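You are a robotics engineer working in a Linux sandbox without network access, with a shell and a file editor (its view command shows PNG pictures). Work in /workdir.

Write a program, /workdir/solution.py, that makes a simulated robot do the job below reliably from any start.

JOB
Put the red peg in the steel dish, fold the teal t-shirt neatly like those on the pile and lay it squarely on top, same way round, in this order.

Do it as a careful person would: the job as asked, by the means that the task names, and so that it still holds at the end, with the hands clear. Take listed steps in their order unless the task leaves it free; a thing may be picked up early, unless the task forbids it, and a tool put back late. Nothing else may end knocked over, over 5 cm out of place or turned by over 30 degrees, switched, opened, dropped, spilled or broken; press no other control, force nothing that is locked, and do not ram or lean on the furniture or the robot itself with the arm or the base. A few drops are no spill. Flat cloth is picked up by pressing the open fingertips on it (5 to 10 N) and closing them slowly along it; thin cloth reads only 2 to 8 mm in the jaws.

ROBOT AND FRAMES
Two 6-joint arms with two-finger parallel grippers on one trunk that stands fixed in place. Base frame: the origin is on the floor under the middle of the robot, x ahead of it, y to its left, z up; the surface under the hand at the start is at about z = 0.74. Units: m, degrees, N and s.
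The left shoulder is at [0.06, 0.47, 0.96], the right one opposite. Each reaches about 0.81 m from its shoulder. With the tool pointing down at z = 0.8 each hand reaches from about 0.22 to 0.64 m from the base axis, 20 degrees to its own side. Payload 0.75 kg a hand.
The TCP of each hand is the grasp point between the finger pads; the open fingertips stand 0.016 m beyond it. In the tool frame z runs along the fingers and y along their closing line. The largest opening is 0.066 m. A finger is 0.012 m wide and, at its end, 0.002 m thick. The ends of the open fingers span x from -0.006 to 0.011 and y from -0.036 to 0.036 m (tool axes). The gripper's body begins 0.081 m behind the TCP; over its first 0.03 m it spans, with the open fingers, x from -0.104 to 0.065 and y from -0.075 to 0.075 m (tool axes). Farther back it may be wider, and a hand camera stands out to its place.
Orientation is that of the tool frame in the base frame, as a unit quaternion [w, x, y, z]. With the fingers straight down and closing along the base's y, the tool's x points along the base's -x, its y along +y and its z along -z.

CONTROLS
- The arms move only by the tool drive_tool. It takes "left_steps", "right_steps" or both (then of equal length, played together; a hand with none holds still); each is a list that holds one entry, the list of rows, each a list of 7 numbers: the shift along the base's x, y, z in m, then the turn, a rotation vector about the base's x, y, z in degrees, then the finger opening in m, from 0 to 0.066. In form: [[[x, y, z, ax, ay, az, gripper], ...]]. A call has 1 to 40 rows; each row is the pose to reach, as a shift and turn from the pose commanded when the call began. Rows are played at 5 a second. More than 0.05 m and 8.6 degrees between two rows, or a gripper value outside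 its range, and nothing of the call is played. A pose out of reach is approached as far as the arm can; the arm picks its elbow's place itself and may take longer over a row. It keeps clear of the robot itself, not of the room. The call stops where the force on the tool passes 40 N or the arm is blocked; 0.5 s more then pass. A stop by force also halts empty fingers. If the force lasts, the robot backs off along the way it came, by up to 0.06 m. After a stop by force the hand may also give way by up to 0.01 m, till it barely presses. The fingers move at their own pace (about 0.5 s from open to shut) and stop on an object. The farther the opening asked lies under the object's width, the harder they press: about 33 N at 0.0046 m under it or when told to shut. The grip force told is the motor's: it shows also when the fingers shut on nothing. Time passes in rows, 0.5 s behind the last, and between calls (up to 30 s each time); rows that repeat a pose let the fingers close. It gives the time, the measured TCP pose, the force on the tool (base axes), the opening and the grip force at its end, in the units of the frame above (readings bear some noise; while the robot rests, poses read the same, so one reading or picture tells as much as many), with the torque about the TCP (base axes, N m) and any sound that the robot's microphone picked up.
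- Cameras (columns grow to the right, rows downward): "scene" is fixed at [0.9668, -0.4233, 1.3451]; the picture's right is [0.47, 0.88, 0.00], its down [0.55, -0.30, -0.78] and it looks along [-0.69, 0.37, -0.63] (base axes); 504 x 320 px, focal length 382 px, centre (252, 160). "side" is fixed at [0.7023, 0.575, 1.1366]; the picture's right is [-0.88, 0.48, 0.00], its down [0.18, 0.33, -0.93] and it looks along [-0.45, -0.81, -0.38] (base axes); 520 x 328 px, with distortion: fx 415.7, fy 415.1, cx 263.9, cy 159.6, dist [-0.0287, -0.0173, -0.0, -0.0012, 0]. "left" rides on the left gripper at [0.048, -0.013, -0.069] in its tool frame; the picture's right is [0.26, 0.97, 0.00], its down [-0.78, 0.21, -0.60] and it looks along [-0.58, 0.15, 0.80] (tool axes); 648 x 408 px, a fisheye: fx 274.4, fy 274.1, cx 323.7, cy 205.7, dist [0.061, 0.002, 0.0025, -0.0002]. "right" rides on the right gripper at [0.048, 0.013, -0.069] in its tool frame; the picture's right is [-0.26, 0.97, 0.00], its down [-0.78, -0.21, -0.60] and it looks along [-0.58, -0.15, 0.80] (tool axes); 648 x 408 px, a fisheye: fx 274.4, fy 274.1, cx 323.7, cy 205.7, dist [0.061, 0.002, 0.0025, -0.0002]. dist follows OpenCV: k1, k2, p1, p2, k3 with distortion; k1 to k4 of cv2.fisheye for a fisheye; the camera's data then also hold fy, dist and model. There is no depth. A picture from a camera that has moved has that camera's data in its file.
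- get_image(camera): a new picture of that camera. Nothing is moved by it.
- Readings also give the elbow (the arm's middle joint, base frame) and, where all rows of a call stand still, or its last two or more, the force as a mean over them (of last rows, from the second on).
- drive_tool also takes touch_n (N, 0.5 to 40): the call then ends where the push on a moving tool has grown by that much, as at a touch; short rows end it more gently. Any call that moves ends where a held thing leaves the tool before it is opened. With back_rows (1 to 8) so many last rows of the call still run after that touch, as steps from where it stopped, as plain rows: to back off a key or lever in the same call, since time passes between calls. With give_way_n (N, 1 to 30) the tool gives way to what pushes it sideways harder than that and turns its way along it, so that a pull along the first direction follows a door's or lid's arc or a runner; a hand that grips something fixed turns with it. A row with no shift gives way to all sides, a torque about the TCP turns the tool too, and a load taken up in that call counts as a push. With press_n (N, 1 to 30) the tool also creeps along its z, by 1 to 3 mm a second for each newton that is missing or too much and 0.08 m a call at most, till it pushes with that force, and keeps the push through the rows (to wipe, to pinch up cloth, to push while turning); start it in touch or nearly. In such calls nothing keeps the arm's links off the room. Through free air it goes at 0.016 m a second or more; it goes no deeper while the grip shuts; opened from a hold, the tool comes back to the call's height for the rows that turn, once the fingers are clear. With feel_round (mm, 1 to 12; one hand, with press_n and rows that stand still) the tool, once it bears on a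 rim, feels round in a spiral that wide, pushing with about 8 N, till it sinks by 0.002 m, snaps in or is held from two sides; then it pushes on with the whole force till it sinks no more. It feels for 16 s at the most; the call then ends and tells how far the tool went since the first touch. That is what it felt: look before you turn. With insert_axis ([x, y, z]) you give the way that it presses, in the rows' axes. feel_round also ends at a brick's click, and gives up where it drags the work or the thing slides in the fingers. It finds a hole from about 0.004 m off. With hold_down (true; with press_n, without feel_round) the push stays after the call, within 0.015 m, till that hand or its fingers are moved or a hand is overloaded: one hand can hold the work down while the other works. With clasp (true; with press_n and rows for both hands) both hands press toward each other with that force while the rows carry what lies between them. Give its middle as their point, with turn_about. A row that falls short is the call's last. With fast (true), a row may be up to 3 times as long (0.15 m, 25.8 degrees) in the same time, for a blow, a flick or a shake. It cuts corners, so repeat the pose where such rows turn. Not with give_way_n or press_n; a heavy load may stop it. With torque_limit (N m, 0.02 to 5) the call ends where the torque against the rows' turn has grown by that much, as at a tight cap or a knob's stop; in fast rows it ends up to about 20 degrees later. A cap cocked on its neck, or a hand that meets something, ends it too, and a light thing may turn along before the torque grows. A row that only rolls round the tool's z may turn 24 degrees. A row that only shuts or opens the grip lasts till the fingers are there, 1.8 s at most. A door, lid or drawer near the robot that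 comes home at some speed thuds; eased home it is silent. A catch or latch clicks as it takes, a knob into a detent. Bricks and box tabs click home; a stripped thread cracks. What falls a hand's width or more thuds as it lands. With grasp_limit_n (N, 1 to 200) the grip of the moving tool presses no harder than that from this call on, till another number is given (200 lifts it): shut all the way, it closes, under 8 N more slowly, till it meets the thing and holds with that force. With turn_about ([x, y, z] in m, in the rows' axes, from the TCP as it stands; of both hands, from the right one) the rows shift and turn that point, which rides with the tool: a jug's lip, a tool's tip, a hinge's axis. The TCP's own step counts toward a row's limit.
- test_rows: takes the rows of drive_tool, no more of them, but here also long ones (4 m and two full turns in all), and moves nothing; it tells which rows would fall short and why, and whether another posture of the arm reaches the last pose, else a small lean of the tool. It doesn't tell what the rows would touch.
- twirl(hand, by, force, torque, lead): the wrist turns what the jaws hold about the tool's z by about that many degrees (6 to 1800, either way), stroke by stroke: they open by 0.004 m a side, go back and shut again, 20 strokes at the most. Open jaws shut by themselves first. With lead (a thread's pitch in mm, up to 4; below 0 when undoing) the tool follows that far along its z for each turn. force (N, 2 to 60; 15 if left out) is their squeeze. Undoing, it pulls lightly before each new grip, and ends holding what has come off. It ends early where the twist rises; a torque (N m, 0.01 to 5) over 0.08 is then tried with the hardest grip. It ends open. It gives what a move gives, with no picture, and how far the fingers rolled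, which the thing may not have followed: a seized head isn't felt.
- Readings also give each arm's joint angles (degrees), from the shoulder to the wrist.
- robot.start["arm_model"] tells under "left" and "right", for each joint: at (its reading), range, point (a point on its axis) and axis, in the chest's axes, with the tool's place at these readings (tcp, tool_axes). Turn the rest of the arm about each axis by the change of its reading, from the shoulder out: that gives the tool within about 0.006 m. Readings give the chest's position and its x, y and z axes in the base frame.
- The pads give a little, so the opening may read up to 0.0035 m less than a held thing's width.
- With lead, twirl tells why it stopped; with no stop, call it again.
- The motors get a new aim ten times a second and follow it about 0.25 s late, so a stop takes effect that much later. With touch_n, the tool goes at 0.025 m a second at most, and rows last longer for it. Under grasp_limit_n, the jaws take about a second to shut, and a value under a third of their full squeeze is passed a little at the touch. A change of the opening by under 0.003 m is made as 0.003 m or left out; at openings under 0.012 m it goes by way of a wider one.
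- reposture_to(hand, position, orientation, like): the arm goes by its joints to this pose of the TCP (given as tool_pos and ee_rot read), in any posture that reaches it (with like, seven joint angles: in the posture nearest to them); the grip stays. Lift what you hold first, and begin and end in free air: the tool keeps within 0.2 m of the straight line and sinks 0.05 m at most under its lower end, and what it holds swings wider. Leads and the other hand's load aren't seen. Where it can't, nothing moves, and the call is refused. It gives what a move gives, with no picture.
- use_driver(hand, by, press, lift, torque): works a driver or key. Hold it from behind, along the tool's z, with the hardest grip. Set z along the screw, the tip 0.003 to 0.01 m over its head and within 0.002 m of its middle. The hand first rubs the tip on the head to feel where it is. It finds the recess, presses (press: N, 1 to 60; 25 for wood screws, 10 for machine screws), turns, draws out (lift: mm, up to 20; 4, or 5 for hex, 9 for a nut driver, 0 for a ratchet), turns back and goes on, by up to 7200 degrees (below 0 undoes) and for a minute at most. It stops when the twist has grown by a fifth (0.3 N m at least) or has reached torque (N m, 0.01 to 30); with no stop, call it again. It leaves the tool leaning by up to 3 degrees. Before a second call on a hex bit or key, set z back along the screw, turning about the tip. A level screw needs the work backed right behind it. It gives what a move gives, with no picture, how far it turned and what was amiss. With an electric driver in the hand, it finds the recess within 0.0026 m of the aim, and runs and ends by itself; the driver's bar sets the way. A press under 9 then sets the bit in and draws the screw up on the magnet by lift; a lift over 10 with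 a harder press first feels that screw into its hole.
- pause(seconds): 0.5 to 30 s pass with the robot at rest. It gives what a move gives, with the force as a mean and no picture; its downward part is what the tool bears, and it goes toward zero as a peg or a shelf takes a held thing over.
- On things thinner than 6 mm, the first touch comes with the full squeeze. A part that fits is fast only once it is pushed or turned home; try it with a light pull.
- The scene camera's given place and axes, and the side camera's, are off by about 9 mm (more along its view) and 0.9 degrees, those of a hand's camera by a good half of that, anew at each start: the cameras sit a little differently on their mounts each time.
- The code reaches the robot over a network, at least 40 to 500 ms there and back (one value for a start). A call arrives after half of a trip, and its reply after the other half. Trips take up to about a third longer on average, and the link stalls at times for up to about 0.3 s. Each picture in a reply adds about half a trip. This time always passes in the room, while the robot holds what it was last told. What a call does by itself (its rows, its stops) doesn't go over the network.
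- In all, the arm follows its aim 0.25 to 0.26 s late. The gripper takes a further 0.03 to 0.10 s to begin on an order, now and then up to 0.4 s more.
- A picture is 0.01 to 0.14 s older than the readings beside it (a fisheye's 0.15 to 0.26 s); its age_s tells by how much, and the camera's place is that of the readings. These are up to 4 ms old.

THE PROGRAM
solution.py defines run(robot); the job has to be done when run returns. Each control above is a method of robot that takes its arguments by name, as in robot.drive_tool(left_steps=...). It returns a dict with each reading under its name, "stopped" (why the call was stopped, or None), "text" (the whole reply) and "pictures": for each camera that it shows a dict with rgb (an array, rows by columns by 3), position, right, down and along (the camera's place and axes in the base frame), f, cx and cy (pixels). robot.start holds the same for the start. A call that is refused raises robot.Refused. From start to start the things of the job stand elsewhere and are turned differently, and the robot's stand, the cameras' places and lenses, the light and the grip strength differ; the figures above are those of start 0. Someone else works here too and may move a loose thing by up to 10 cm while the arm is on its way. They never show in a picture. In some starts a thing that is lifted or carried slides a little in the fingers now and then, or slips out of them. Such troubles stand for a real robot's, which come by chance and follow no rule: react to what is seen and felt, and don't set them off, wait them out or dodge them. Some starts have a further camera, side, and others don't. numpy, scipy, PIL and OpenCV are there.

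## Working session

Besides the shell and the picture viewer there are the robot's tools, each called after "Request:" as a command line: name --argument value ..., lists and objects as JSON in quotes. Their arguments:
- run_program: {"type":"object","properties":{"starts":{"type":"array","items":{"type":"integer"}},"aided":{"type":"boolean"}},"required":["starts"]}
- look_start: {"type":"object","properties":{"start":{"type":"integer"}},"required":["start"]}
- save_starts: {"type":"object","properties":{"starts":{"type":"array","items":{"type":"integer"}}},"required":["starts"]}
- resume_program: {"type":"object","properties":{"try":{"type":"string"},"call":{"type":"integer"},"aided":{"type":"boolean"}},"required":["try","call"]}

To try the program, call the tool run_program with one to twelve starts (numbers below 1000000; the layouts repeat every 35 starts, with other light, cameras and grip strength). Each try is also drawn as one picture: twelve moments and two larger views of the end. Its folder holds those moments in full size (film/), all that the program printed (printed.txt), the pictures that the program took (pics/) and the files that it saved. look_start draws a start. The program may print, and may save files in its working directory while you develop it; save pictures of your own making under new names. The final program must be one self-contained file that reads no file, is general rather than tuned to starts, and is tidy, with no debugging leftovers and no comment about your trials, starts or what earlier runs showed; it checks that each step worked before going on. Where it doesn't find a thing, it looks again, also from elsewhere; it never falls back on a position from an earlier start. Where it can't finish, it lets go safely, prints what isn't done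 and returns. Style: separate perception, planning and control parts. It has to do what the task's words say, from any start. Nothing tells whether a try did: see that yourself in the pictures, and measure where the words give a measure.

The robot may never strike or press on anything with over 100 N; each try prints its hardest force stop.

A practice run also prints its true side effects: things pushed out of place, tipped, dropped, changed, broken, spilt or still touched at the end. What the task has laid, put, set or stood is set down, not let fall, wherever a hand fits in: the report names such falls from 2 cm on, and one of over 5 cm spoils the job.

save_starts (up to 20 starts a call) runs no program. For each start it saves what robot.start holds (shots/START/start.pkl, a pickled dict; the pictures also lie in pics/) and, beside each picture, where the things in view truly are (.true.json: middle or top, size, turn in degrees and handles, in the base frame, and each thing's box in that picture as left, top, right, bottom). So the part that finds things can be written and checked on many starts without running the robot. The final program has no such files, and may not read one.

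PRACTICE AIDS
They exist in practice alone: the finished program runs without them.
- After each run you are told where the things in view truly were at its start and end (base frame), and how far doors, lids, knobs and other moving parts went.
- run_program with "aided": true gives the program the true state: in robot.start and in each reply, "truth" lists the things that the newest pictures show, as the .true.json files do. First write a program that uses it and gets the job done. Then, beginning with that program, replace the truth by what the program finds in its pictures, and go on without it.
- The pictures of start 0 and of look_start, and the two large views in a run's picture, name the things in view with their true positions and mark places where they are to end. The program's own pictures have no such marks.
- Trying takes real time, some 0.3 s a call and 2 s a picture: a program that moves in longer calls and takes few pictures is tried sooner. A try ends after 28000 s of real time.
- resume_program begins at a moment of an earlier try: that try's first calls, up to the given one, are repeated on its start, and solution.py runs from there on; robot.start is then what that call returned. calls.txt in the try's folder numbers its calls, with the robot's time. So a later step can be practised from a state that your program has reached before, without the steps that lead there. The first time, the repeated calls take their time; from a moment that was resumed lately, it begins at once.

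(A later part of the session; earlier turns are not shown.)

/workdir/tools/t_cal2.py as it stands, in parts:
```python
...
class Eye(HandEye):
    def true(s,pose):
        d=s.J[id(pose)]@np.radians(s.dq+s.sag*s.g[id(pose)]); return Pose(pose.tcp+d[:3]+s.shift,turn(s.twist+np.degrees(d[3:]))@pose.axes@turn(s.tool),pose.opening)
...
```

```bash
cd /workdir && cat src/40_job.py dev/dbg.py dev/var.py dev/starts.py tools/mk.sh
```

```text
# ======================================================================================
# The job
# ======================================================================================

V = {}


class Job:
    def __init__(self, robot):
        self.rig = Rig(robot)
        self.shirt = self.pile = self.peg = self.dish = None

    # ---- Looking round ----

    def get_bearings(self):
        rig = self.rig
        tag('cal')
        views = [rig.view(hand, rig.robot.start) for hand in HANDS]
        for left, right in ((((0.32, 0.20), 0.27, 0, 0), ((0.30, -0.15), 0.27, 0, 0)),
                            (((0.50, 0.22), 0.20, 0, 12), ((0.48, -0.14), 0.20, 20, 15)),
                            (((0.50, 0.27), 0.16, -80, 20), ((0.45, -0.10), 0.18, 80, 25)),
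                            (((0.30, 0.30), 0.17, -60, 10), ((0.31, -0.05), 0.17, 60, 15))):
            views += rig.look({"left": hand_pose(*left), "right": hand_pose(*right)})
        for hand in HANDS:
            rig[hand].eye.mount = find_mount([view for view in views if view.eye is rig[hand].eye])
        self.shirt, quality = calibrate(views, [rig[hand].eye for hand in HANDS])
        show(self.shirt, quality)
        tag('side')
        views = [view for view in views if view.eye is rig["right"].eye]
        near = []
        for spot, yaw in (((0.33, -0.38), 80), ((0.40, -0.33), 0)):
            near += rig.look({"right": look_pose("right", spot, yaw, 0.32)})
        self.pile = find_pile(near + views[:2], self.shirt.scale)
        self.dish = find_dish(near + views)
        self.peg = find_peg(near[1:] + views[1:2])
        report(self)

    # ---- The peg ----

    def put_peg_in_dish(self):
        rig = self.rig
        tag('peg')
        yaw = wrap(self.peg.angle - 20, 180) + 20
        peg = find_peg(rig.look({"right": look_pose("right", self.peg.origin, yaw, 0.12)}), self.peg.origin)
        yaw += wrap(peg.angle - yaw, 180)
        views = rig.look({"right": reaching_pose("right", peg.origin, 0.05, tool_axes(yaw), OPEN)})
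        peg = find_peg(views, peg.origin) or peg
        yaw += wrap(peg.angle - yaw, 180)
        grip = reaching_pose("right", peg.origin, 0.003, tool_axes(yaw), 0.04)
        rig.move({"right": raised(grip, 0.025)})
        rig.move({"right": grip}, step=0.01, trust=0.0)
        rig.move({"right": [grip._replace(opening=0.0)] * 3}, trust=0.0)
        held_at = rig["right"].tip[2] - TABLE
        rig.rise(["right"], 0.12)
        rig.view("right")
        tag('dish')
        yaw += wrap(self.dish.angle - yaw, 180)
        views = rig.look({"right": look_pose("right", self.dish.origin - 0.03 * heading(yaw), yaw, 0.17, 0.0)})
        self.dish = find_dish(views, self.dish.origin) or self.dish
        down = reaching_pose("right", self.dish.origin, held_at + 0.006, tool_axes(yaw))
        rig.move({"right": raised(down, 0.045)})
        rig.move({"right": down}, step=0.012, trust=0.0)
        rig.move({"right": [down._replace(opening=0.036)] * 3}, trust=0.0)
        rig.rise(["right"], 0.07)
        views = rig.look({"right": look_pose("right", self.dish.origin, yaw, 0.2)})
        self.peg, self.dish = find_peg(views, self.dish.origin, TABLE + 0.004), find_dish(views, self.dish.origin)
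        report(self)

    # ---- The shirt ----

    def find_shirt(self, name):
        tag(name)
        middle = (self.shirt.outline.max(0) + self.shirt.outline.min(0)) / 2
        x, y = self.shirt.frame(*middle)
        views = self.rig.look({"left": look_pose("left", (x, y + 0.12)), "right": look_pose("right", (x, y - 0.2))})
        self.shirt, quality = search(views, self.shirt)
        show(self.shirt, quality)

    def slide(self, goal, spots, yaws):
        paths = slide_paths(self.shirt.frame, goal, {hand: np.array(spot) for hand, spot in spots.items()}, yaws, 0.006)
        self.rig.move({hand: raised(path[0], 0.1) for hand, path in paths.items()})
        self.rig.press_along(paths, V.get('sf', 6))
        self.rig.rise(HANDS, 0.06)
        self.shirt = self.shirt.but(goal)

    def pinch(self, places, name, lean=0.0, sweep=0.015):
        """Pinch the shirt's edge at places (point, inward angle, facing, bite); gives the grips and local frames."""
        rig, grips, frames = self.rig, {}, {}

        def grip_in(hand, frame, extra):
            point, inward, facing, bite = places[hand]
            return EdgeGrip(hand, frame(*point), frame.angle + inward, facing, bite + extra, 0.0, lean, sweep)

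        hands = list(places)
        for extra in (0.0, 0.006, 0.012):
            tag(name + ' hover')
            hover = {hand: grip_in(hand, frames.get(hand, self.shirt.frame), extra).at_edge(0.045 + self.shirt.thickness)
                     ._replace(opening=OPEN) for hand in hands}
            for hand, view in zip(hands, rig.look(hover)):
                frames[hand] = align([view], self.shirt, places[hand][0], 0.015, 0.003)[0].frame
                grips[hand] = grip_in(hand, frames[hand], extra)
                log('  local', hand, ((frames[hand](*places[hand][0]) - self.shirt.frame(*places[hand][0])) * 1000).round())
            rig.move({hand: grips[hand].at_edge(0.02 + self.shirt.thickness) for hand in hands})
            rig.press_along({hand: [grips[hand].at_edge(0.006 + self.shirt.thickness / 5, shut) for shut in np.linspace(0, 1, 9)]
                             for hand in hands})
            tag(name + ' pinch'); [rig.view(hand) for hand in hands]
            hands = [hand for hand in hands if not rig.holds_cloth(hand)]
            if not hands:
                return grips, frames
            log('  MISSED', hands)
            rig.rise(hands, 0.04, 0.02)
        raise GiveUp("the cloth does not stay in the fingers")

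    def fold_side(self, side, name):
        rig, k = self.rig, self.shirt.scale
        half = 0.0945
        mirror = {"left": half + V.get('wl', 0.008), "right": half + V.get('wr', -0.008)}
        bite = V.get('bite', 0.03)
        places = {"left": ((0.30 * k, side * 0.237 * k), -side * 90, -side, V.get('bl', bite)),
                  "right": ((0.025, side * 0.167 * k), -side * 90, side, bite)}
        grips, frames = self.pinch(places, name)
        paths = {}
        for hand, grip in grips.items():
            s, t = frames[hand].local(grip.spot)
            points = arch(grip.spot, frames[hand](s, 2 * side * mirror[hand] - t), V.get('rise', 0.7), (0.008, V.get('z1', 0.014)))
            paths[hand] = grip.carry(points, (0, -V.get('l1', 15)), 0, (grip.tilt, 0))
        rig.move({hand: path[:6] for hand, path in paths.items()}, step=0.03, trust=0.9)
        rig.move({hand: path[6:] for hand, path in paths.items()}, step=0.03)
        tag(name + ' over'); [rig.view(hand) for hand in HANDS]
        rig.move({hand: release_path(rig[hand].aim, -side * self.shirt.frame.across, V.get('gr', 0.014), V.get('comb', 0.03)) for hand in HANDS})
        self.shirt = self.shirt.but(**{"left" if side > 0 else "right": side * np.array([half - 0.01, half])})

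    def fold_in_half(self):
        rig, shirt = self.rig, self.shirt
        nape = HALF_SHIRT[-1, 0] * shirt.scale
        middle = (shirt.folds["left"] + shirt.folds["right"]) / 2
        bite = V.get('hb', 0.033)
        rig.move({"right": look_pose("right", shirt.frame(0.0, 0), 0, 0.2)})
        grips, frames = self.pinch({"left": ((nape, middle[1]), 180, 1, bite)}, 'half')
        grip, frame = grips["left"], shirt.frame
        top = V.get('H', 0.19)
        apex = frame(nape - bite - V.get('back', 0.04), middle[1])
        rig.move({"left": grip.carry(descent(apex, grip.spot, (top, 0.01), 1.0)[::-1], 0)}, step=0.03, trust=0.9)
        tag('half lifted'); scene(rig)
        guess = shirt.but(frame.moved(0.1, 0))
        best = (None, -1)
        view = rig.view("right")
        for shift in (0.04, 0.08, 0.12, 0.16):
            found = align([view], shirt.but(frame.moved(shift, 0)), (0, middle[0]), 0.03, 0.003)
            best = max(best, found, key=lambda pair: pair[1])
        show(*best)
        frame = best[0].frame
        rig.move({"right": look_pose("right", frame(-0.2, 0), 0, 0.2)})
        end = frame(bite + V.get('short', 0.003), middle[0])
        rig.move({"left": grip.carry(descent(apex, end, (top, V.get('hz', 0.018)), V.get('sag', 0.4)), (0, -V.get('hl', 20)))}, step=0.03)
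        tag('half over'); rig.view("left"); scene(rig)
        rig.move({"left": release_path(rig["left"].aim, -frame.along, 0.016, V.get('hcomb', 0.03))})
        self.shirt = shirt.but(Frame(frame(nape, middle[0]), frame.angle + 180)).folded(0.185, 0.23)

    def lay_on_pile(self):
        rig, shirt = self.rig, self.shirt
        tag('pile')
        views = rig.look({"left": look_pose("left", (0.35, 0.4)), "right": look_pose("right", self.pile.shirt.middle.origin, 85, 0.32)})[1:]
        self.pile = find_pile(views, shirt.scale, self.pile) or self.pile
        report(self)
        nape = HALF_SHIRT[-1, 0] * shirt.scale
        middle = np.mean([shirt.folds["left"], shirt.folds["right"]])
        bite = V.get('pb', 0.035)
        rig.move({"right": look_pose("right", shirt.frame(nape, 0), 0, 0.2)})
        grips, frames = self.pinch({"right": ((nape, middle), 180, -1, bite)}, 'bundle', V.get('pl', 6), 0.02)
        grip = grips["right"]
        level = self.pile.top - TABLE
        length = shirt.folded_length - (shirt.length - nape) - bite
        goal = self.pile.shirt.frame
        twist = wrap(goal.angle - shirt.frame.angle)
        high = level + length + 0.05
        rig.move({"right": grip.carry(descent(grip.spot + 0.02 * shirt.frame.along, grip.spot, (high, 0.015), 1.0)[::-1], (grip.lean, 0))}, step=0.03, trust=0.9)
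        tag('hanging'); scene(rig)
        end = goal(nape - bite, 0)
        start = end - (length + V.get('drag', 0.0)) * goal.along
        here = rig["right"].tip[:2]
        rig.move({"right": grip.carry([np.r_[here + (start - here) * w, high] for w in np.linspace(0, 1, 8)], 0, (0, twist))}, step=0.03, twist=6)
        scene(rig)
        rig.move({"right": grip.carry(descent(start, end, (level + length - V.get('dip', 0.0), level + V.get('pz', 0.012)), V.get('psag', 0.3)), (0, V.get('pl1', 20)), twist)}, step=0.02)
        tag('laid'); scene(rig); rig.view("right")
        rig.move({"right": release_path(rig["right"].aim, goal.along, V.get('pg', 0.02), V.get('pcomb', 0.03))})
        tag('end')
        rig.look({"right": look_pose("right", self.pile.shirt.middle.origin, 85, 0.3)}); scene(rig)
        rig.look({"right": look_pose("right", self.pile.shirt.middle.origin, 0, 0.3)})

    def do(self):
        self.get_bearings()
        self.put_peg_in_dish()
        tag('slide1')
        self.slide(Frame((0.47, -0.10), 84), {"left": (0.33, 0.07), "right": (0.06, -0.07)}, {"left": -30, "right": 10})
        self.find_shirt('rot')
        self.fold_side(1, 'near')
        self.find_shirt('near')
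        tag('slide2')
        self.slide(Frame((0.32, -0.11), 90), {"left": (0.39, -0.03), "right": (0.05, -0.025)}, {"left": -30, "right": 40})
        self.find_shirt('slid')
        self.fold_side(-1, 'far')
        self.find_shirt('far')
        self.fold_in_half()
        self.find_shirt('half')
        self.lay_on_pile()
import pickle,time
LOG=open('log.txt','w')
def log(*a): print(*a,file=LOG,flush=True)
BODY=np.array([[x,y,z] for x,yy in((-0.104,0.04),(-0.03,0.075),(0.065,0.075)) for y in(-yy,yy) for z in(-0.081,-0.111)])
PICS=[]; TAG=['']
def tag(t): TAG[0]=t; log('==',t)
def truth(r,name):
    for t in r.get('truth',[]):
        if t['name']==name: return t
_cf=Arm.command_for
def cf(s,pose):
    c=_cf(s,pose); q=s.aim_joints; e=np.linalg.norm(s.chain.forward(q)[0]+s.eye.error(s.aim_jacobian)[:3]-pose.tcp)
    if e>0.006 or q[1]>67.5 or q[2]<12: log('  UNREACHABLE',s.hand,np.round(pose.tcp,3),round(e,3),q.round())
    if abs(q[4])<15: log('  WRIST',s.hand,np.round(pose.tcp,3),q.round())
    if abs(q[5])>168: log('  ROLL',s.hand,np.round(pose.tcp,3),q.round())
    B=pose.tcp+BODY@pose.axes.T
    if ((B[:,0]<0.162)&(B[:,2]<0.905)).any(): log('  PLATE',s.hand,np.round(pose.tcp,3))
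    if B[:,2].min()<0.755: log('  TABLE',s.hand,np.round(pose.tcp,3))
    return c
Arm.command_for=cf
_mv=Rig.move; NCALL=[0]
def mv(s,paths,**kw):
    ok=_mv(s,paths,**kw); r=s.reply
    for h in paths:
        a=s[h]; log(f"t={r['clock']:.1f} {h} tip {np.round(a.tip,3)} err {np.round((a.pose.tcp-a.aim.tcp)*1000)} dR {np.round(turn_between(a.aim.axes,a.pose.axes),1)} F {a.force} w {r[h+'_width']}")
    ex=[l for l in r['text'].split('\n') if l and not l.startswith(('clock','left_','right_','chest','left joints','right joints','stops so far'))and 'stops so far' not in l]
    if ex or not ok: log('  !!',ok,r['stopped'],ex)
    return ok
Rig.move=mv
_vw=Rig.view
def vw(s,hand,reply=None):
    v=_vw(s,hand,reply); PICS.append((TAG[0],hand,v)); sh=truth(s.shown,'teal t-shirt')
    if sh and str(sh)!=getattr(s,'lastsh',''): s.lastsh=str(sh); log('  truth',{k:x for k,x in sh.items() if k not in('name','corners','box')})
    return v
Rig.view=vw
def scene(rig):
    r=rig.robot.get_image(camera='scene')
    if 'pictures' in r: PICS.append((TAG[0],'scene',r['pictures']['scene']))
def dump():
    out=[]
    for t,h,v in PICS:
        if isinstance(v,dict): out.append((t,h,v)); continue
        p=v.pose; A=v.lens_axes@p.axes.T
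        out.append((t,h,dict(rgb=v.rgb,position=v.cast(np.zeros(3))[0],right=A[0],down=A[1],along=A[2],f=v.focal[0],fy=v.focal[1],cx=v.centre[0],cy=v.centre[1],dist=v.distortion,model='fisheye',clear=np.packbits(v.clear),
            raw=dict(reading=tuple(v.reading),jacobian=v.jacobian,lens=v.lens,lens_axes=v.lens_axes,values=v.eye.values,mount=v.eye.mount))))
    pickle.dump(out,open('pics.pkl','wb'))
def show(g,q=None): log('  SHIRT',g.frame.origin.round(3),round(g.frame.angle,1),{k:np.round(v,3).tolist() for k,v in g.folds.items()},'q',q and round(q,2))
def which(robot):
    return min(STARTS,key=lambda k:np.abs(np.array(STARTS[k])-robot.start['left_tool_pos']).sum())
def run(robot):
    import traceback
    try: main(robot)
    except Exception:
        log(traceback.format_exc()); print('EXC',traceback.format_exc().split('\n')[-2])
    finally: dump()
def report(j):
    f=lambda F:F and (F.origin.round(3).tolist(),round(F.angle))
    log('  THINGS peg',f(j.peg),'dish',f(j.dish),'pile',j.pile and (f(j.pile.shirt.middle),np.round([j.pile.shirt.width,j.pile.shirt.folded_length,j.pile.top],3)))
def main(robot):
    V.update(VAR.get(which(robot),{})); log(V); Job(robot).do()
VAR={0:{},3:dict(sag=1.0,pl=0,drag=0.02),6:dict(sag=0.0,comb=0.015,pb=0.045,psag=0.7),7:dict(H=0.12,back=0.06,sag=0.0,bl=0.024,pl=10),9:dict(l1=22,hl=35,pl1=35,drag=-0.02),11:dict(gr=0.025,z1=0.01,hb=0.026,pcomb=0.015),4:dict(rise=0.9,H=0.08,back=0.05,sag=0.5,pb=0.028),1:dict(bite=0.035,wr=-0.014,pb=0.045,pl=3,drag=0.03)}
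STARTS={0: [0.3469, 0.0693, 0.9928], 1: [0.3468, 0.0726, 1.0203], 2: [0.3503, 0.0504, 0.9745], 3: [0.2788, 0.0801, 1.054], 4: [0.3472, 0.0653, 0.9766], 5: [0.3195, 0.1537, 1.0236], 6: [0.2854, 0.0528, 1.0471], 7: [0.3387, 0.1024, 0.9903], 8: [0.3422, 0.0919, 1.0206], 9: [0.2789, 0.0816, 1.0642], 10: [0.3334, 0.1193, 1.0125], 11: [0.3466, 0.0721, 0.9772], 12: [0.3401, 0.1005, 1.0434], 13: [0.284, 0.0589, 1.0501], 14: [0.3474, 0.0699, 1.0056], 15: [0.3358, 0.1119, 1.0131], 16: [0.2803, 0.0748, 1.0675], 17: [0.285, 0.0529, 1.0643], 18: [0.2782, 0.0835, 1.0711], 19: [0.2838, 0.0586, 1.0581], 20: [0.3393, 0.1035, 1.0387], 21: [0.3369, 0.1095, 1.0278], 22: [0.3305, 0.1272, 1.0102], 23: [0.3305, 0.1269, 1.0238], 24: [0.3465, 0.0721, 0.986], 25: [0.3277, 0.1355, 1.0549], 26: [0.278, 0.0834, 1.0532], 27: [0.2805, 0.0725, 1.0671], 28: [0.3379, 0.1042, 0.9874], 29: [0.3492, 0.059, 1.0226], 30: [0.3807, 0.1737, 0.9888], 31: [0.3465, 0.0744, 1.0371], 32: [0.2766, 0.0873, 1.0732], 33: [0.3433, 0.0883, 1.0069], 34: [0.3507, 0.0489, 1.032]}
#!/bin/bash
cd /workdir; cat src/[0-4]*.py dev/starts.py dev/dbg.py "$@" > solution.py
```

```bash
cd /workdir && cat dev/x1.py dev/common.py dev/x2.py tools/dry.py tools/stubs.py tools/top.py tools/show.py tools/views.py tools/t_things.py; ls runs; ls runs/011_start0; ls shots | head -50
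```

```text
def legs(paths,i): return {h:p[i] for h,p in paths.items()}
def survey(rig,spots,yaws=(0,0),h=0.27):
    rig.move({k:hand_pose(p,h,y) for k,p,y in zip(HANDS,spots,yaws)})
    return [rig.view(k) for k in HANDS]
def do_calibrate(rig):
    tag('cal'); views=[rig.view(h,rig.robot.start) for h in HANDS]
    for l,r in ((((0.32,0.20),0.27,0,0),((0.30,-0.15),0.27,0,0)),(((0.50,0.22),0.20,0,12),((0.48,-0.14),0.20,20,15)),(((0.50,0.27),0.16,-80,20),((0.45,-0.10),0.18,80,25)),(((0.29,0.30),0.14,-60,10),((0.30,-0.05),0.14,60,15))):
        rig.move({'left':hand_pose(*l),'right':hand_pose(*r)}); views+=[rig.view(h) for h in HANDS]
    for h in HANDS: rig[h].eye.mount=find_mount([v for v in views if v.eye is rig[h].eye])
    shirt,q=calibrate(views,[rig[h].eye for h in HANDS]); show(shirt,q); log('  scale',shirt.scale,[rig[h].eye.values.round(3) for h in HANDS])
    return shirt
def slide(rig,shirt,G,spots,yaws,press=-0.010):
    P=slide_paths(shirt.frame,G,spots,yaws,(shirt.thickness,press+shirt.thickness/2))
    rig.move(legs(P,0)); rig.move(legs(P,1),step=0.03,touching=True)
    return shirt.but(G)
def relocate(rig,shirt,spots,t,**kw):
    tag(t); s,q=search(survey(rig,spots,**kw),shirt); show(s,q); return s
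def grip_all(rig,shirt,specs,V,t):
    """specs: hand -> (s,t, inward angle in shirt, facing, tilt, bite)"""
    def make(h,F):
        s,tt,a,f,tilt,bite=specs[h]; return EdgeGrip(h,F(s,tt),F.angle+a,f,tilt,bite,V.get('g',0.045),V.get('l0',5))
    G={h:make(h,shirt.frame) for h in specs}; Fs={}
    rig.move({h:g.at_edge(0.04+shirt.thickness)._replace(opening=OPEN) for h,g in G.items()}); tag(t+' hover')
    for h in specs:
        s,q=align([rig.view(h)],shirt,near=specs[h][:2],reach=0.015,slack=0.003); g=make(h,s.frame); log('  local',h,((g.edge-G[h].edge)*1000).round(),round(q,2)); G[h]=g; Fs[h]=s.frame
    rig.move({h:g.at_edge(0.02+shirt.thickness) for h,g in G.items()})
    d=V.get('press',-0.008)
    rig.move({h:g.at_edge(d) for h,g in G.items()},step=0.012,touching=True)
    log('  bite',{h:round(float((rig[h].tip[:2]-g.edge)@heading(g.inward)+g.opening/2),4) for h,g in G.items()})
    rig.move({h:g.at_edge(d,0.0) for h,g in G.items()},rows=7,touching=True)
    tag(t+' pinch'); [rig.view(h) for h in specs]
    return G,Fs
def let_go(rig,hands,direction,V):
    g=V.get('gr',0.014); d=np.r_[direction,0]; P={}
    for h in hands:
        a=rig[h].aim; up=np.array([0,0,g/2*abs(a.axes[2,1])]); k=V.get('comb',0.03)
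        P[h]=[Pose(a.tcp+up,a.axes,g)]*4+[Pose(a.tcp+up+d*k*w,a.axes,g) for w in(1/3,2/3,1)]+[Pose(a.tcp+up+d*k+[0,0,z],a.axes,g) for z in(0.025,0.06)]
    rig.move(P)
def sidefold(rig,shirt,sg,V,t):
    w=V.get('w',0.088); sk=V.get('skew',0); k=shirt.scale; sc=V.get('sc',0.30); b=V.get('bite',0.02)
    specs={'left':(sc*k,sg*(0.237+(sc-0.30)*0.571)*k,-sg*(90-sk),-sg,V.get('tl',2),V.get('biteL',b)),'right':(0.025,sg*0.167*k,-sg*90,sg,V.get('tr',10),b)}
    G,Fs=grip_all(rig,shirt,specs,V,t); P={}
    for h,g in G.items():
        s,tt=Fs[h].local(g.spot); P[h]=g.carry(arch(g.spot,Fs[h](s,sg*2*w-tt),V.get('rise',0.7),V.get('z1',0.014)),V.get('l1',18) if h=='right' else (5 if sg>0 else 0),-2*sg*sk if h=='left' else 0)
    rig.move(P,step=0.03); tag(t+' over'); [rig.view(h) for h in G]
    let_go(rig,HANDS,-sg*shirt.frame.across,V)
    return shirt.but(**{'left' if sg>0 else 'right':np.array([sg*0.094]*2)})
def halffold(rig,shirt,V):
    mid=(shirt.folds['left'][0]+shirt.folds['right'][0])/2; b=V.get('hb',0.025); tt=V.get('ht',0.062)
    specs={'left':(0,mid+tt,0,1,-16,b),'right':(0,mid-tt,0,-1,-16,b)}
    G,Fs=grip_all(rig,shirt,specs,V,'half'); F=shirt.frame; H=V.get('H',0.25)
    P={h:[tip_pose(g.spot-0.02*F.along*w,0.004+H*w,g.axes(g.tilt,g.lean),0) for w in np.linspace(0,1,10)[1:]] for h,g in G.items()}
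    rig.move(P); tag('half lifted'); scene(rig)
    sh=truth(rig.robot.get_image(camera='scene'),'teal t-shirt')
    neck=F.local(sh['neck'])[0] if sh else 0.26
    log('  neck at',round(neck,3)); end=neck-V.get('short',0.005)-b; fold=neck-0.218
    P={}
    for h,g in G.items():
        t0=F.local(g.spot)[1]
        P[h]=g.carry([np.r_[F(fold+(end-fold)*np.sin(a),t0),0.025+0.165*np.cos(a)*(1-0.25*np.sin(a))] for a in np.linspace(0,np.pi/2,9)],V.get('hl',5))
    rig.move(P,step=0.03); tag('half over'); [rig.view(h) for h in G]
    let_go(rig,HANDS,F.along,{**V,'comb':0.02})
    return shirt.but(F.moved(neck-0.436,0),waist=np.array([0.215,0.215]))
VAR={0:{},3:dict(skew=15),6:dict(l0=0,bite=0.016),7:dict(l0=10,bite=0.025),9:dict(skew=15,biteL=0.03,gr=0.03,comb=0.015),11:dict(l0=8,z1=0.01,rise=0.55),4:dict(biteL=0.055,l0=0,g=0.04),1:dict(l0=10,rise=0.9,press=-0.014,comb=0.02)}
def main(robot):
    rig=Rig(robot); V=VAR.get(which(robot),{}); log(V)
    if 1:
        shirt=do_calibrate(rig); tag('slide1')
        shirt=slide(rig,shirt,Frame((0.478,-0.085),84),{'left':(0.33,0.07),'right':(0.06,-0.07)},{'left':-30,'right':10})
        shirt=relocate(rig,shirt,((0.36,0.18),(0.36,-0.15)),'rot')
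        shirt=sidefold(rig,shirt,1,V,'near')
        shirt=relocate(rig,shirt,((0.44,0.20),(0.44,-0.13)),'near'); tag('slide2')
        shirt=slide(rig,shirt,Frame((0.335,-0.11),89),{'left':(0.39,-0.03),'right':(0.06,-0.04)},{'left':-30,'right':40})
        shirt=relocate(rig,shirt,((0.38,0.18),(0.38,-0.15)),'slid')
        shirt=sidefold(rig,shirt,-1,V,'far')
        shirt=relocate(rig,shirt,((0.34,0.18),(0.36,-0.13)),'far'); scene(rig); tag('slide3')
        shirt=slide(rig,shirt,Frame((0.265,0.0),0),{'left':(0.24,0.05),'right':(0.05,-0.05)},{'left':74,'right':34})
        shirt=relocate(rig,shirt,((0.52,0.17),(0.33,-0.15)),'strip',yaws=(-60,60),h=0.22)
        shirt=halffold(rig,shirt,V)
        shirt=relocate(rig,shirt,((0.42,0.14),(0.36,-0.14)),'half',yaws=(-70,70),h=0.2); scene(rig)
def legs(paths,i): return {h:p[i] for h,p in paths.items()}
def survey(rig,spots,yaws=(0,0),h=0.27,tilt=0):
    rig.move({k:hand_pose(p,h,y,tilt) for k,p,y in zip(HANDS,spots,yaws)})
    return [rig.view(k) for k in HANDS]
def do_calibrate(rig):
    tag('cal'); views=[rig.view(h,rig.robot.start) for h in HANDS]
    for l,r in ((((0.32,0.20),0.27,0,0),((0.30,-0.15),0.27,0,0)),(((0.50,0.22),0.20,0,12),((0.48,-0.14),0.20,20,15)),(((0.50,0.27),0.16,-80,20),((0.45,-0.10),0.18,80,25)),(((0.29,0.30),0.14,-60,10),((0.30,-0.05),0.14,60,15))):
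        rig.move({'left':hand_pose(*l),'right':hand_pose(*r)}); views+=[rig.view(h) for h in HANDS]
    for h in HANDS: rig[h].eye.mount=find_mount([v for v in views if v.eye is rig[h].eye])
    shirt,q=calibrate(views,[rig[h].eye for h in HANDS]); show(shirt,q); log('  scale',shirt.scale,[rig[h].eye.values.round(3) for h in HANDS])
    rig.views=views
    return shirt
def slide(rig,shirt,G,spots,yaws,press=-0.007):
    P=slide_paths(shirt.frame,G,spots,yaws,(shirt.thickness,press+shirt.thickness/2))
    rig.move(legs(P,0)); rig.move(legs(P,1),step=0.03,touching=True)
    return shirt.but(G)
def relocate(rig,shirt,spots,t,**kw):
    tag(t); s,q=search(survey(rig,spots,**kw),shirt); show(s,q); return s
PV=[dict(b=.02,g=.04),dict(b=.03,g=.045),dict(b=.03,g=.045,n=7),dict(b=.04,g=.055),dict(b=.038,g=.03,mid=1),dict(b=.038,g=.03,mid=1,n=7),
    dict(b=.025,g=.04,l=15),dict(b=.025,g=.04,l=30),dict(b=.03,g=.045,t=15),dict(b=.02,g=.035,l=40,scoop=1)]
def trial(rig,shirt,specs,k,name):
    V=PV[k]; b,g,l=V['b'],V['g'],V.get('l',0)
    def pose(h,F,inside,z,op):
        s,t,a,f=specs[h]; inw=F.angle+a
        return tip_pose(F(s,t)+inside*heading(inw),z,tool_axes(inw+90*f,V.get('t',0),-f*l),op)
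    c=np.cos(np.radians(l)); a0=b-g/2*c if not V.get('scoop') else -0.012+g/2*c; a1=a0 if V.get('mid') else b
    rig.move({h:pose(h,shirt.frame,a0,0.04,0.06) for h in specs}); tag(name+' hover')
    Fs={h:align([rig.view(h)],shirt,near=specs[h][:2],reach=0.015,slack=0.003)[0].frame for h in specs}
    rig.move({h:pose(h,Fs[h],a0,0.016,g) for h in specs})
    D={h:-(0.003+0.006*np.clip((np.linalg.norm(rig[h].tip[:2]-SHOULDERS[h])-0.3)/0.28,0,1)) for h in specs}; kw={}
    if V.get('n'): D={h:0.006 for h in specs}; kw=dict(press_n=V['n'])
    rig.move({h:pose(h,Fs[h],a0,D[h],g) for h in specs},step=0.01,touching=True)
    if kw:
        rig.move({h:[pose(h,Fs[h],a0,D[h],g)]*5+[pose(h,Fs[h],a0+(a1-a0)*w,D[h],g*(1-w)) for w in np.linspace(0,1,9)[1:]] for h in specs},touching=True,**kw)
    else:
        if V.get('scoop'): rig.move({h:pose(h,Fs[h],b+g/2*c,D[h],g) for h in specs},rows=5,touching=True)
        rig.move({h:pose(h,Fs[h],a1,D[h],0) for h in specs},rows=8,touching=True)
    w0={h:(rig[h].reading.opening,rig[h].tip[2]) for h in specs}
    rig.move({h:pose(h,Fs[h],a1+0.012,0.045,0) for h in specs},step=0.02)
    tag(f'L{k} {name}'); [rig.view(h) for h in specs]
    for h in specs: log('RES',k,name,h,round(w0[h][0]*1000,1),round(rig[h].reading.opening*1000,1),round(w0[h][1],4))
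    rig.move({h:[pose(h,Fs[h],0.012,0.012,0),pose(h,Fs[h],0.01,0.010,0.025),pose(h,Fs[h],0.0,0.010,0.025),pose(h,Fs[h],-0.02,0.01,0.025),pose(h,Fs[h],-0.03,0.05,0.04)] for h in specs},step=0.02)
def main(robot):
    rig=Rig(robot); o=[0,3,6,7,9,11,4,1].index(which(robot)); shirt=do_calibrate(rig)
    tag('slide0'); shirt=slide(rig,shirt,Frame((0.275,0.0),0),{'left':(0.2,0.12),'right':(0.09,-0.13)},{'left':-10,'right':20})
    shirt=relocate(rig,shirt,((0.31,0.18),(0.31,-0.13)),'mid')
    for i,s in enumerate((0.025,0.22,0.12,0.07,0.17)):
        trial(rig,shirt,{'left':(s,0.167,-90,1),'right':(s,-0.167,90,-1)},(i+o*3)%10,f'side{i}')
    tag('slide1'); shirt=slide(rig,shirt,Frame((0.40,-0.13),88),{'left':(0.25,0.12),'right':(0.06,-0.07)},{'left':-30,'right':10})
    shirt=relocate(rig,shirt,((0.31,0.18),(0.31,-0.13)),'rot')
    for i,(t,L) in enumerate(((0.125,(0.418,0.12,-158,1)),(-0.10,(0.436,0,180,1)),(0.02,(0.415,-0.13,158,1)),(0.08,(0.432,0.085,-158,1)),(-0.04,(0.43,-0.09,158,1)))):
        trial(rig,shirt,{'left':L,'right':(0,t,0,-1)},(i+5+o*3)%10,f'hem{i}')
# offline check: perfect robot, perception stubbed out
import sys,os,pickle,numpy as np,importlib.util,json,glob
from scipy.spatial.transform import Rotation as Rot
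class Fake:
    class Refused(Exception): pass
    def __init__(s,k,S):
        s.start=pickle.load(open(f'/workdir/shots/{k}/start.pkl','rb')); s.T={}; s.S=S
        for f in glob.glob(f'/workdir/shots/{k}/pics/*.true.json'):
            for t in json.load(open(f))['things']: s.T[t['name']]=t
        s.r=dict(s.start); s.r['text']=''; s.r['stopped']=None; s.K={h:S.Chain(s.start,h) for h in S.HANDS}
    def drive_tool(s,left_steps=None,right_steps=None,**kw):
        r=dict(s.r); tr={}
        for h,st in(('left',left_steps),('right',right_steps)):
            q=r[h+'_ee_rot']; R=Rot.from_quat([*q[1:],q[0]]); p=np.array(r[h+'_tool_pos']); tr[h]=[(p,R)]*40
            if st:
                a=np.array(st[0]); n=len(a); assert n<=40
                assert np.linalg.norm(np.diff(np.vstack([np.zeros(3),a[:,:3]]),axis=0),axis=1).max()<=0.05
                tr[h]=[(p+x[:3],Rot.from_rotvec(x[3:6],degrees=True)*R) for x in a]
                j=np.array(r[h+'_joint angles'])[[0,1,3,4,5,6]]
                for p,R in tr[h][::3]+tr[h][-1:]: j=s.K[h].inverse(s.S.Pose(p,R.as_matrix(),0),j)[0]
                r[h+'_joint angles']=np.insert(j,2,0)
                r[h+'_tool_pos']=p.tolist(); q=R.as_quat(); r[h+'_ee_rot']=[q[3],*q[:3]]; r[h+'_width']=max(0.003,a[-1,6])
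        B=np.array([[x,y,z] for x,yy in((-0.104,0.04),(-0.06,0.04),(-0.03,0.075),(0.02,0.075),(0.065,0.075)) for y in(-yy,0,yy) for z in(-0.081,-0.115,-0.15)]+[[0,y,z] for y in(-.036,.036) for z in(0.016,-0.03)])
        g=min(np.linalg.norm((tr['left'][i][0]+tr['left'][i][1].apply(B))[:,None]-(tr['right'][i][0]+tr['right'][i][1].apply(B)),axis=-1).min() for i in range(n))
        if g<0.04: s.S.log('  HANDS CLOSE',round(g,3))
        r['clock']+=n*0.2+0.6; s.r=r; return r
    def get_image(s,camera): return {'pictures':s.start['pictures'],'text':''}
    def pause(s,seconds): return s.r
for k in map(int,sys.argv[1].split(',')):
    os.chdir('/tmp'); sp=importlib.util.spec_from_file_location('S','/workdir/solution.py'); S=importlib.util.module_from_spec(sp); sp.loader.exec_module(S)
    f=Fake(k,S); sh=f.T['teal t-shirt']; oc=np.array(sh['own_corners'])[:,:2]; hem=(oc[0]+oc[1])/2
    S.Arm.LAG=np.zeros(6); S.dump=lambda:0; S.find_mount=lambda v:np.zeros(3); S.FAKE=f
    S.calibrate=lambda v,e:(S.Garment(S.Frame(hem,S.bearing(np.array(sh['neck'][:2])-hem)),1.0),1.0)
    S.align=lambda v,g,**k:(g,1.0); S.search=lambda v,g,*a,**k:(g,1.0)
    if os.path.exists('/workdir/tools/stubs.py'): exec(open('/workdir/tools/stubs.py').read())
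    S.run(f); t=''; bad={}
    for l in open('/tmp/log.txt').read().split('\n'):
        if l.startswith('=='): t=l
        if l.startswith(('  UNR','  PLA','  TAB','  HAN','  WRI','  ROL')): bad.setdefault((t,*l.split()[:2]),[]).append(l)
    print('start',k,'clock %.0f'%f.r['clock']); [print('  ',k[0],len(b),b[len(b)//2]) for k,b in bad.items()]
def _F(n,off=0): t=f.T[n]; return S.Frame(t['centre'],t['yaw']+off)
S.find_peg=lambda *a,**k:_F('red peg'); S.find_dish=lambda *a,**k:_F('steel dish')
S.find_pile=lambda *a,**k:S.Pile(S.Garment(_F('folded orange t-shirt',90).moved(-0.3375,0),1.0).folded(0.189,0.229),0.80)
S.align=lambda v,g,*a,**k:(g,1.0)
import sys,pickle; sys.path.insert(0,'tools')
from geo import *; from montage import montage
# top.py run starts cols scale x0,x1,y0,y1[,z] tag...
def fuse(ps,box,z,res=0.001):
    x0,x1,y0,y1=box; X,Y=np.meshgrid(np.arange(x1,x0,-res),np.arange(y1,y0,-res),indexing='ij'); P=np.stack([X,Y,np.full_like(X,z)],-1)
    best=np.zeros(X.shape); out=np.zeros((*X.shape,3),np.uint8)
    for p in ps:
        uv=project(p,P).astype(np.float32); clear=np.unpackbits(p['clear'])[:408*648].reshape(408,648)
        d=P-p['position']; w=cv2.remap(clear,uv[...,0],uv[...,1],cv2.INTER_NEAREST)*abs(d[...,2])/np.linalg.norm(d,axis=-1)**2
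        im=cv2.remap(p['rgb'],uv[...,0],uv[...,1],cv2.INTER_CUBIC); m=w>best; out[m]=im[m]; best[m]=w[m]
    out=out[:,:,::-1].copy()
    for x in np.arange(np.ceil(x0*10),x1*10)/10:
        for y in np.arange(np.ceil(y0*10),y1*10)/10: cv2.circle(out,(int((y1-y)/res),int((x1-x)/res)),1,(0,0,255),-1)
    return out
if __name__=='__main__':
    run,starts,cols,scale=sys.argv[1],sys.argv[2].split(','),int(sys.argv[3]),float(sys.argv[4]); box=list(map(float,sys.argv[5].split(','))); z=box[4] if len(box)>4 else 0.748
    ims=[];labs=[]
    for s in starts:
        A=pickle.load(open(f'runs/{run}_start{s}/pics.pkl','rb'))
        for t in sys.argv[6:]:
            ims.append(fuse([p for tag,c,p in A if tag==t and c!='scene'],box[:4],z)); labs.append(f'{s} {t}')
    cv2.imwrite('viz/m1.png',montage(ims,cols,scale,labs))
import sys,pickle,glob; sys.path.insert(0,'tools')
from geo import *; from montage import montage
# usage: show.py run starts(comma) cols scale filter...
run,starts,cols,scale=sys.argv[1],sys.argv[2].split(','),int(sys.argv[3]),float(sys.argv[4]); flt=sys.argv[5:]
ims=[];labs=[]
for s in starts:
    for tag,cam,p in pickle.load(open(f'runs/{run}_start{s}/pics.pkl','rb')):
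        lab=f'{s} {tag} {cam}'
        if not flt or any(f in lab for f in flt): ims.append(p['rgb'][:,:,::-1].copy()); labs.append(lab)
cv2.imwrite('viz/m1.png',montage(ims,cols,scale,labs))
import pickle,glob,json,numpy as np
exec(''.join(open(f).read() for f in sorted(glob.glob('/workdir/src/[0-3]*.py'))))
def views_of(run,s,tags,hands=HANDS):
    out=[]
    for t,h,p in pickle.load(open(f'/workdir/runs/{run}_start{s}/pics.pkl','rb')):
        if h in hands and t in tags:
            r=p['raw']; e=HandEye(); e.values=r['values']; e.mount=r['mount']; rd=Pose(*r['reading'])
            v=View(p,rd,r['jacobian'],e); v.lens=r['lens']; v.lens_axes=r['lens_axes']; v.tag=t; v.hand=h; out.append(v)
    return out
def things(s):
    T={}
    for f in glob.glob(f'/workdir/shots/{int(s)%35}/pics/*.true.json'):
        for t in json.load(open(f))['things']: T[t['name']]=t
    return T
import sys,time; sys.path.insert(0,'tools'); from views import *; import views as M
for s in sys.argv[2].split(','):
    V=views_of(sys.argv[1],s,['cal']); T=things(s); R=[v for v in V if v.hand=='right']; t0=time.time()
    def d(f,t,per=180,off=0): return None if f is None else (*((f.origin-t['centre'][:2])*1000).round().astype(int).tolist(),round(float(wrap(f.angle-t['yaw']+off,per))))
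    p=find_peg(R); t1=time.time(); di=find_dish(R); t2=time.time(); pl=find_pile(R,1.0); t3=time.time()
    print(s,'peg',d(p,T['red peg']),'dish',d(di,T['steel dish']),round(find_dish.score,2),'pile',pl and (d(pl.shirt.middle,T['folded orange t-shirt'],360,-90),np.round([pl.shirt.width,pl.shirt.folded_length,pl.top],3)),find_pile.score,np.round([t1-t0,t2-t1,t3-t2],1))
003_start0
004_start1
004_start2
004_start4
004_start9
005_start0
005_start11
005_start3
005_start6
005_start7
005_start9
006_start0
006_start11
006_start3
006_start4
006_start6
006_start7
006_start9
007_start0
007_start11
007_start3
007_start6
007_start7
007_start9
008_start0
008_start1
008_start11
008_start3
008_start4
008_start6
008_start7
008_start9
009_start0
009_start1
009_start11
009_start3
009_start4
009_start6
009_start7
009_start9
010_start0
010_start1
010_start11
010_start3
010_start4
010_start6
010_start7
010_start9
011_start0
011_start1
011_start11
011_start3
011_start4
011_start6
011_start7
011_start9
calls.txt
film
film.png
log.txt
pics
pics.pkl
printed.txt
solution.py
0
1
10
11
12
13
14
15
16
17
18
19
2
20
21
22
23
24
25
26
27
28
29
3
30
31
32
33
34
4
5
6
7
8
9
```

View /workdir/start0/pics/000_scene.png

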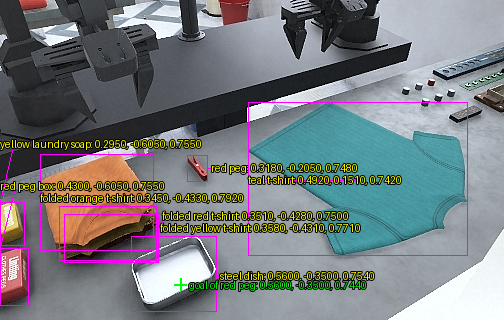

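```bash
cd /workdir && python3 tools/top.py 009 0,3,6,7 4 0.8 0.15,0.75,-0.2,0.2 strip half && cat runs/009_start0/calls.txt | tail -30 && python3 -c "
import json
for t in json.load(open('shots/0/pics/000_scene.true.json'))['things']:
    if 'shirt' in t['name']: print(t)
"
```

```text
48 83.5 s get_image
49 86.5 s drive_tool
50 89.9 s drive_tool
51 90.4 s get_image
52 91.1 s get_image
53 92.0 s get_image
54 95.3 s drive_tool
55 101.3 s drive_tool
56 105.3 s drive_tool
57 105.7 s get_image
58 106.4 s get_image
59 112.0 s drive_tool
60 112.5 s get_image
61 113.3 s get_image
62 115.3 s drive_tool
63 117.1 s drive_tool
64 119.5 s drive_tool
65 119.9 s get_image
66 120.6 s get_image
67 123.6 s drive_tool
68 124.1 s get_image
69 124.8 s get_image
70 129.4 s drive_tool
71 129.8 s get_image
72 130.5 s get_image
73 133.6 s drive_tool
74 138.7 s drive_tool
75 139.2 s get_image
76 139.9 s get_image
77 141.2 s get_image
{'name': 'teal t-shirt', 'centre': [0.492, 0.151, 0.742], 'corners': [[0.312, -0.07, 0.742], [0.668, -0.062, 0.743], [0.537, 0.425, 0.743], [0.225, 0.252, 0.742]], 'top_z': 0.748, 'own_corners': [[0.312, -0.07, 0.742], [0.225, 0.252, 0.742], [0.537, 0.425, 0.743], [0.668, -0.062, 0.743]], 'lies_open': 1.0, 'neck': [0.688, 0.204, 0.742], 'box': [248, 102, 467, 255]}
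{'name': 'folded orange t-shirt', 'centre': [0.345, -0.433, 0.792], 'size': [0.189, 0.229, 0.021], 'yaw': -87.0, 'tilt': 0, 'foot_top_z': [0.782, 0.802], 'box': [40, 154, 153, 250]}
{'name': 'folded yellow t-shirt', 'centre': [0.358, -0.431, 0.771], 'size': [0.189, 0.229, 0.021], 'yaw': -86.0, 'tilt': 0, 'foot_top_z': [0.758, 0.783], 'box': [59, 206, 156, 260]}
{'name': 'folded red t-shirt', 'centre': [0.351, -0.428, 0.75], 'size': [0.189, 0.229, 0.021], 'yaw': -89.0, 'tilt': 0, 'foot_top_z': [0.738, 0.762], 'box': [64, 214, 158, 262]}
```

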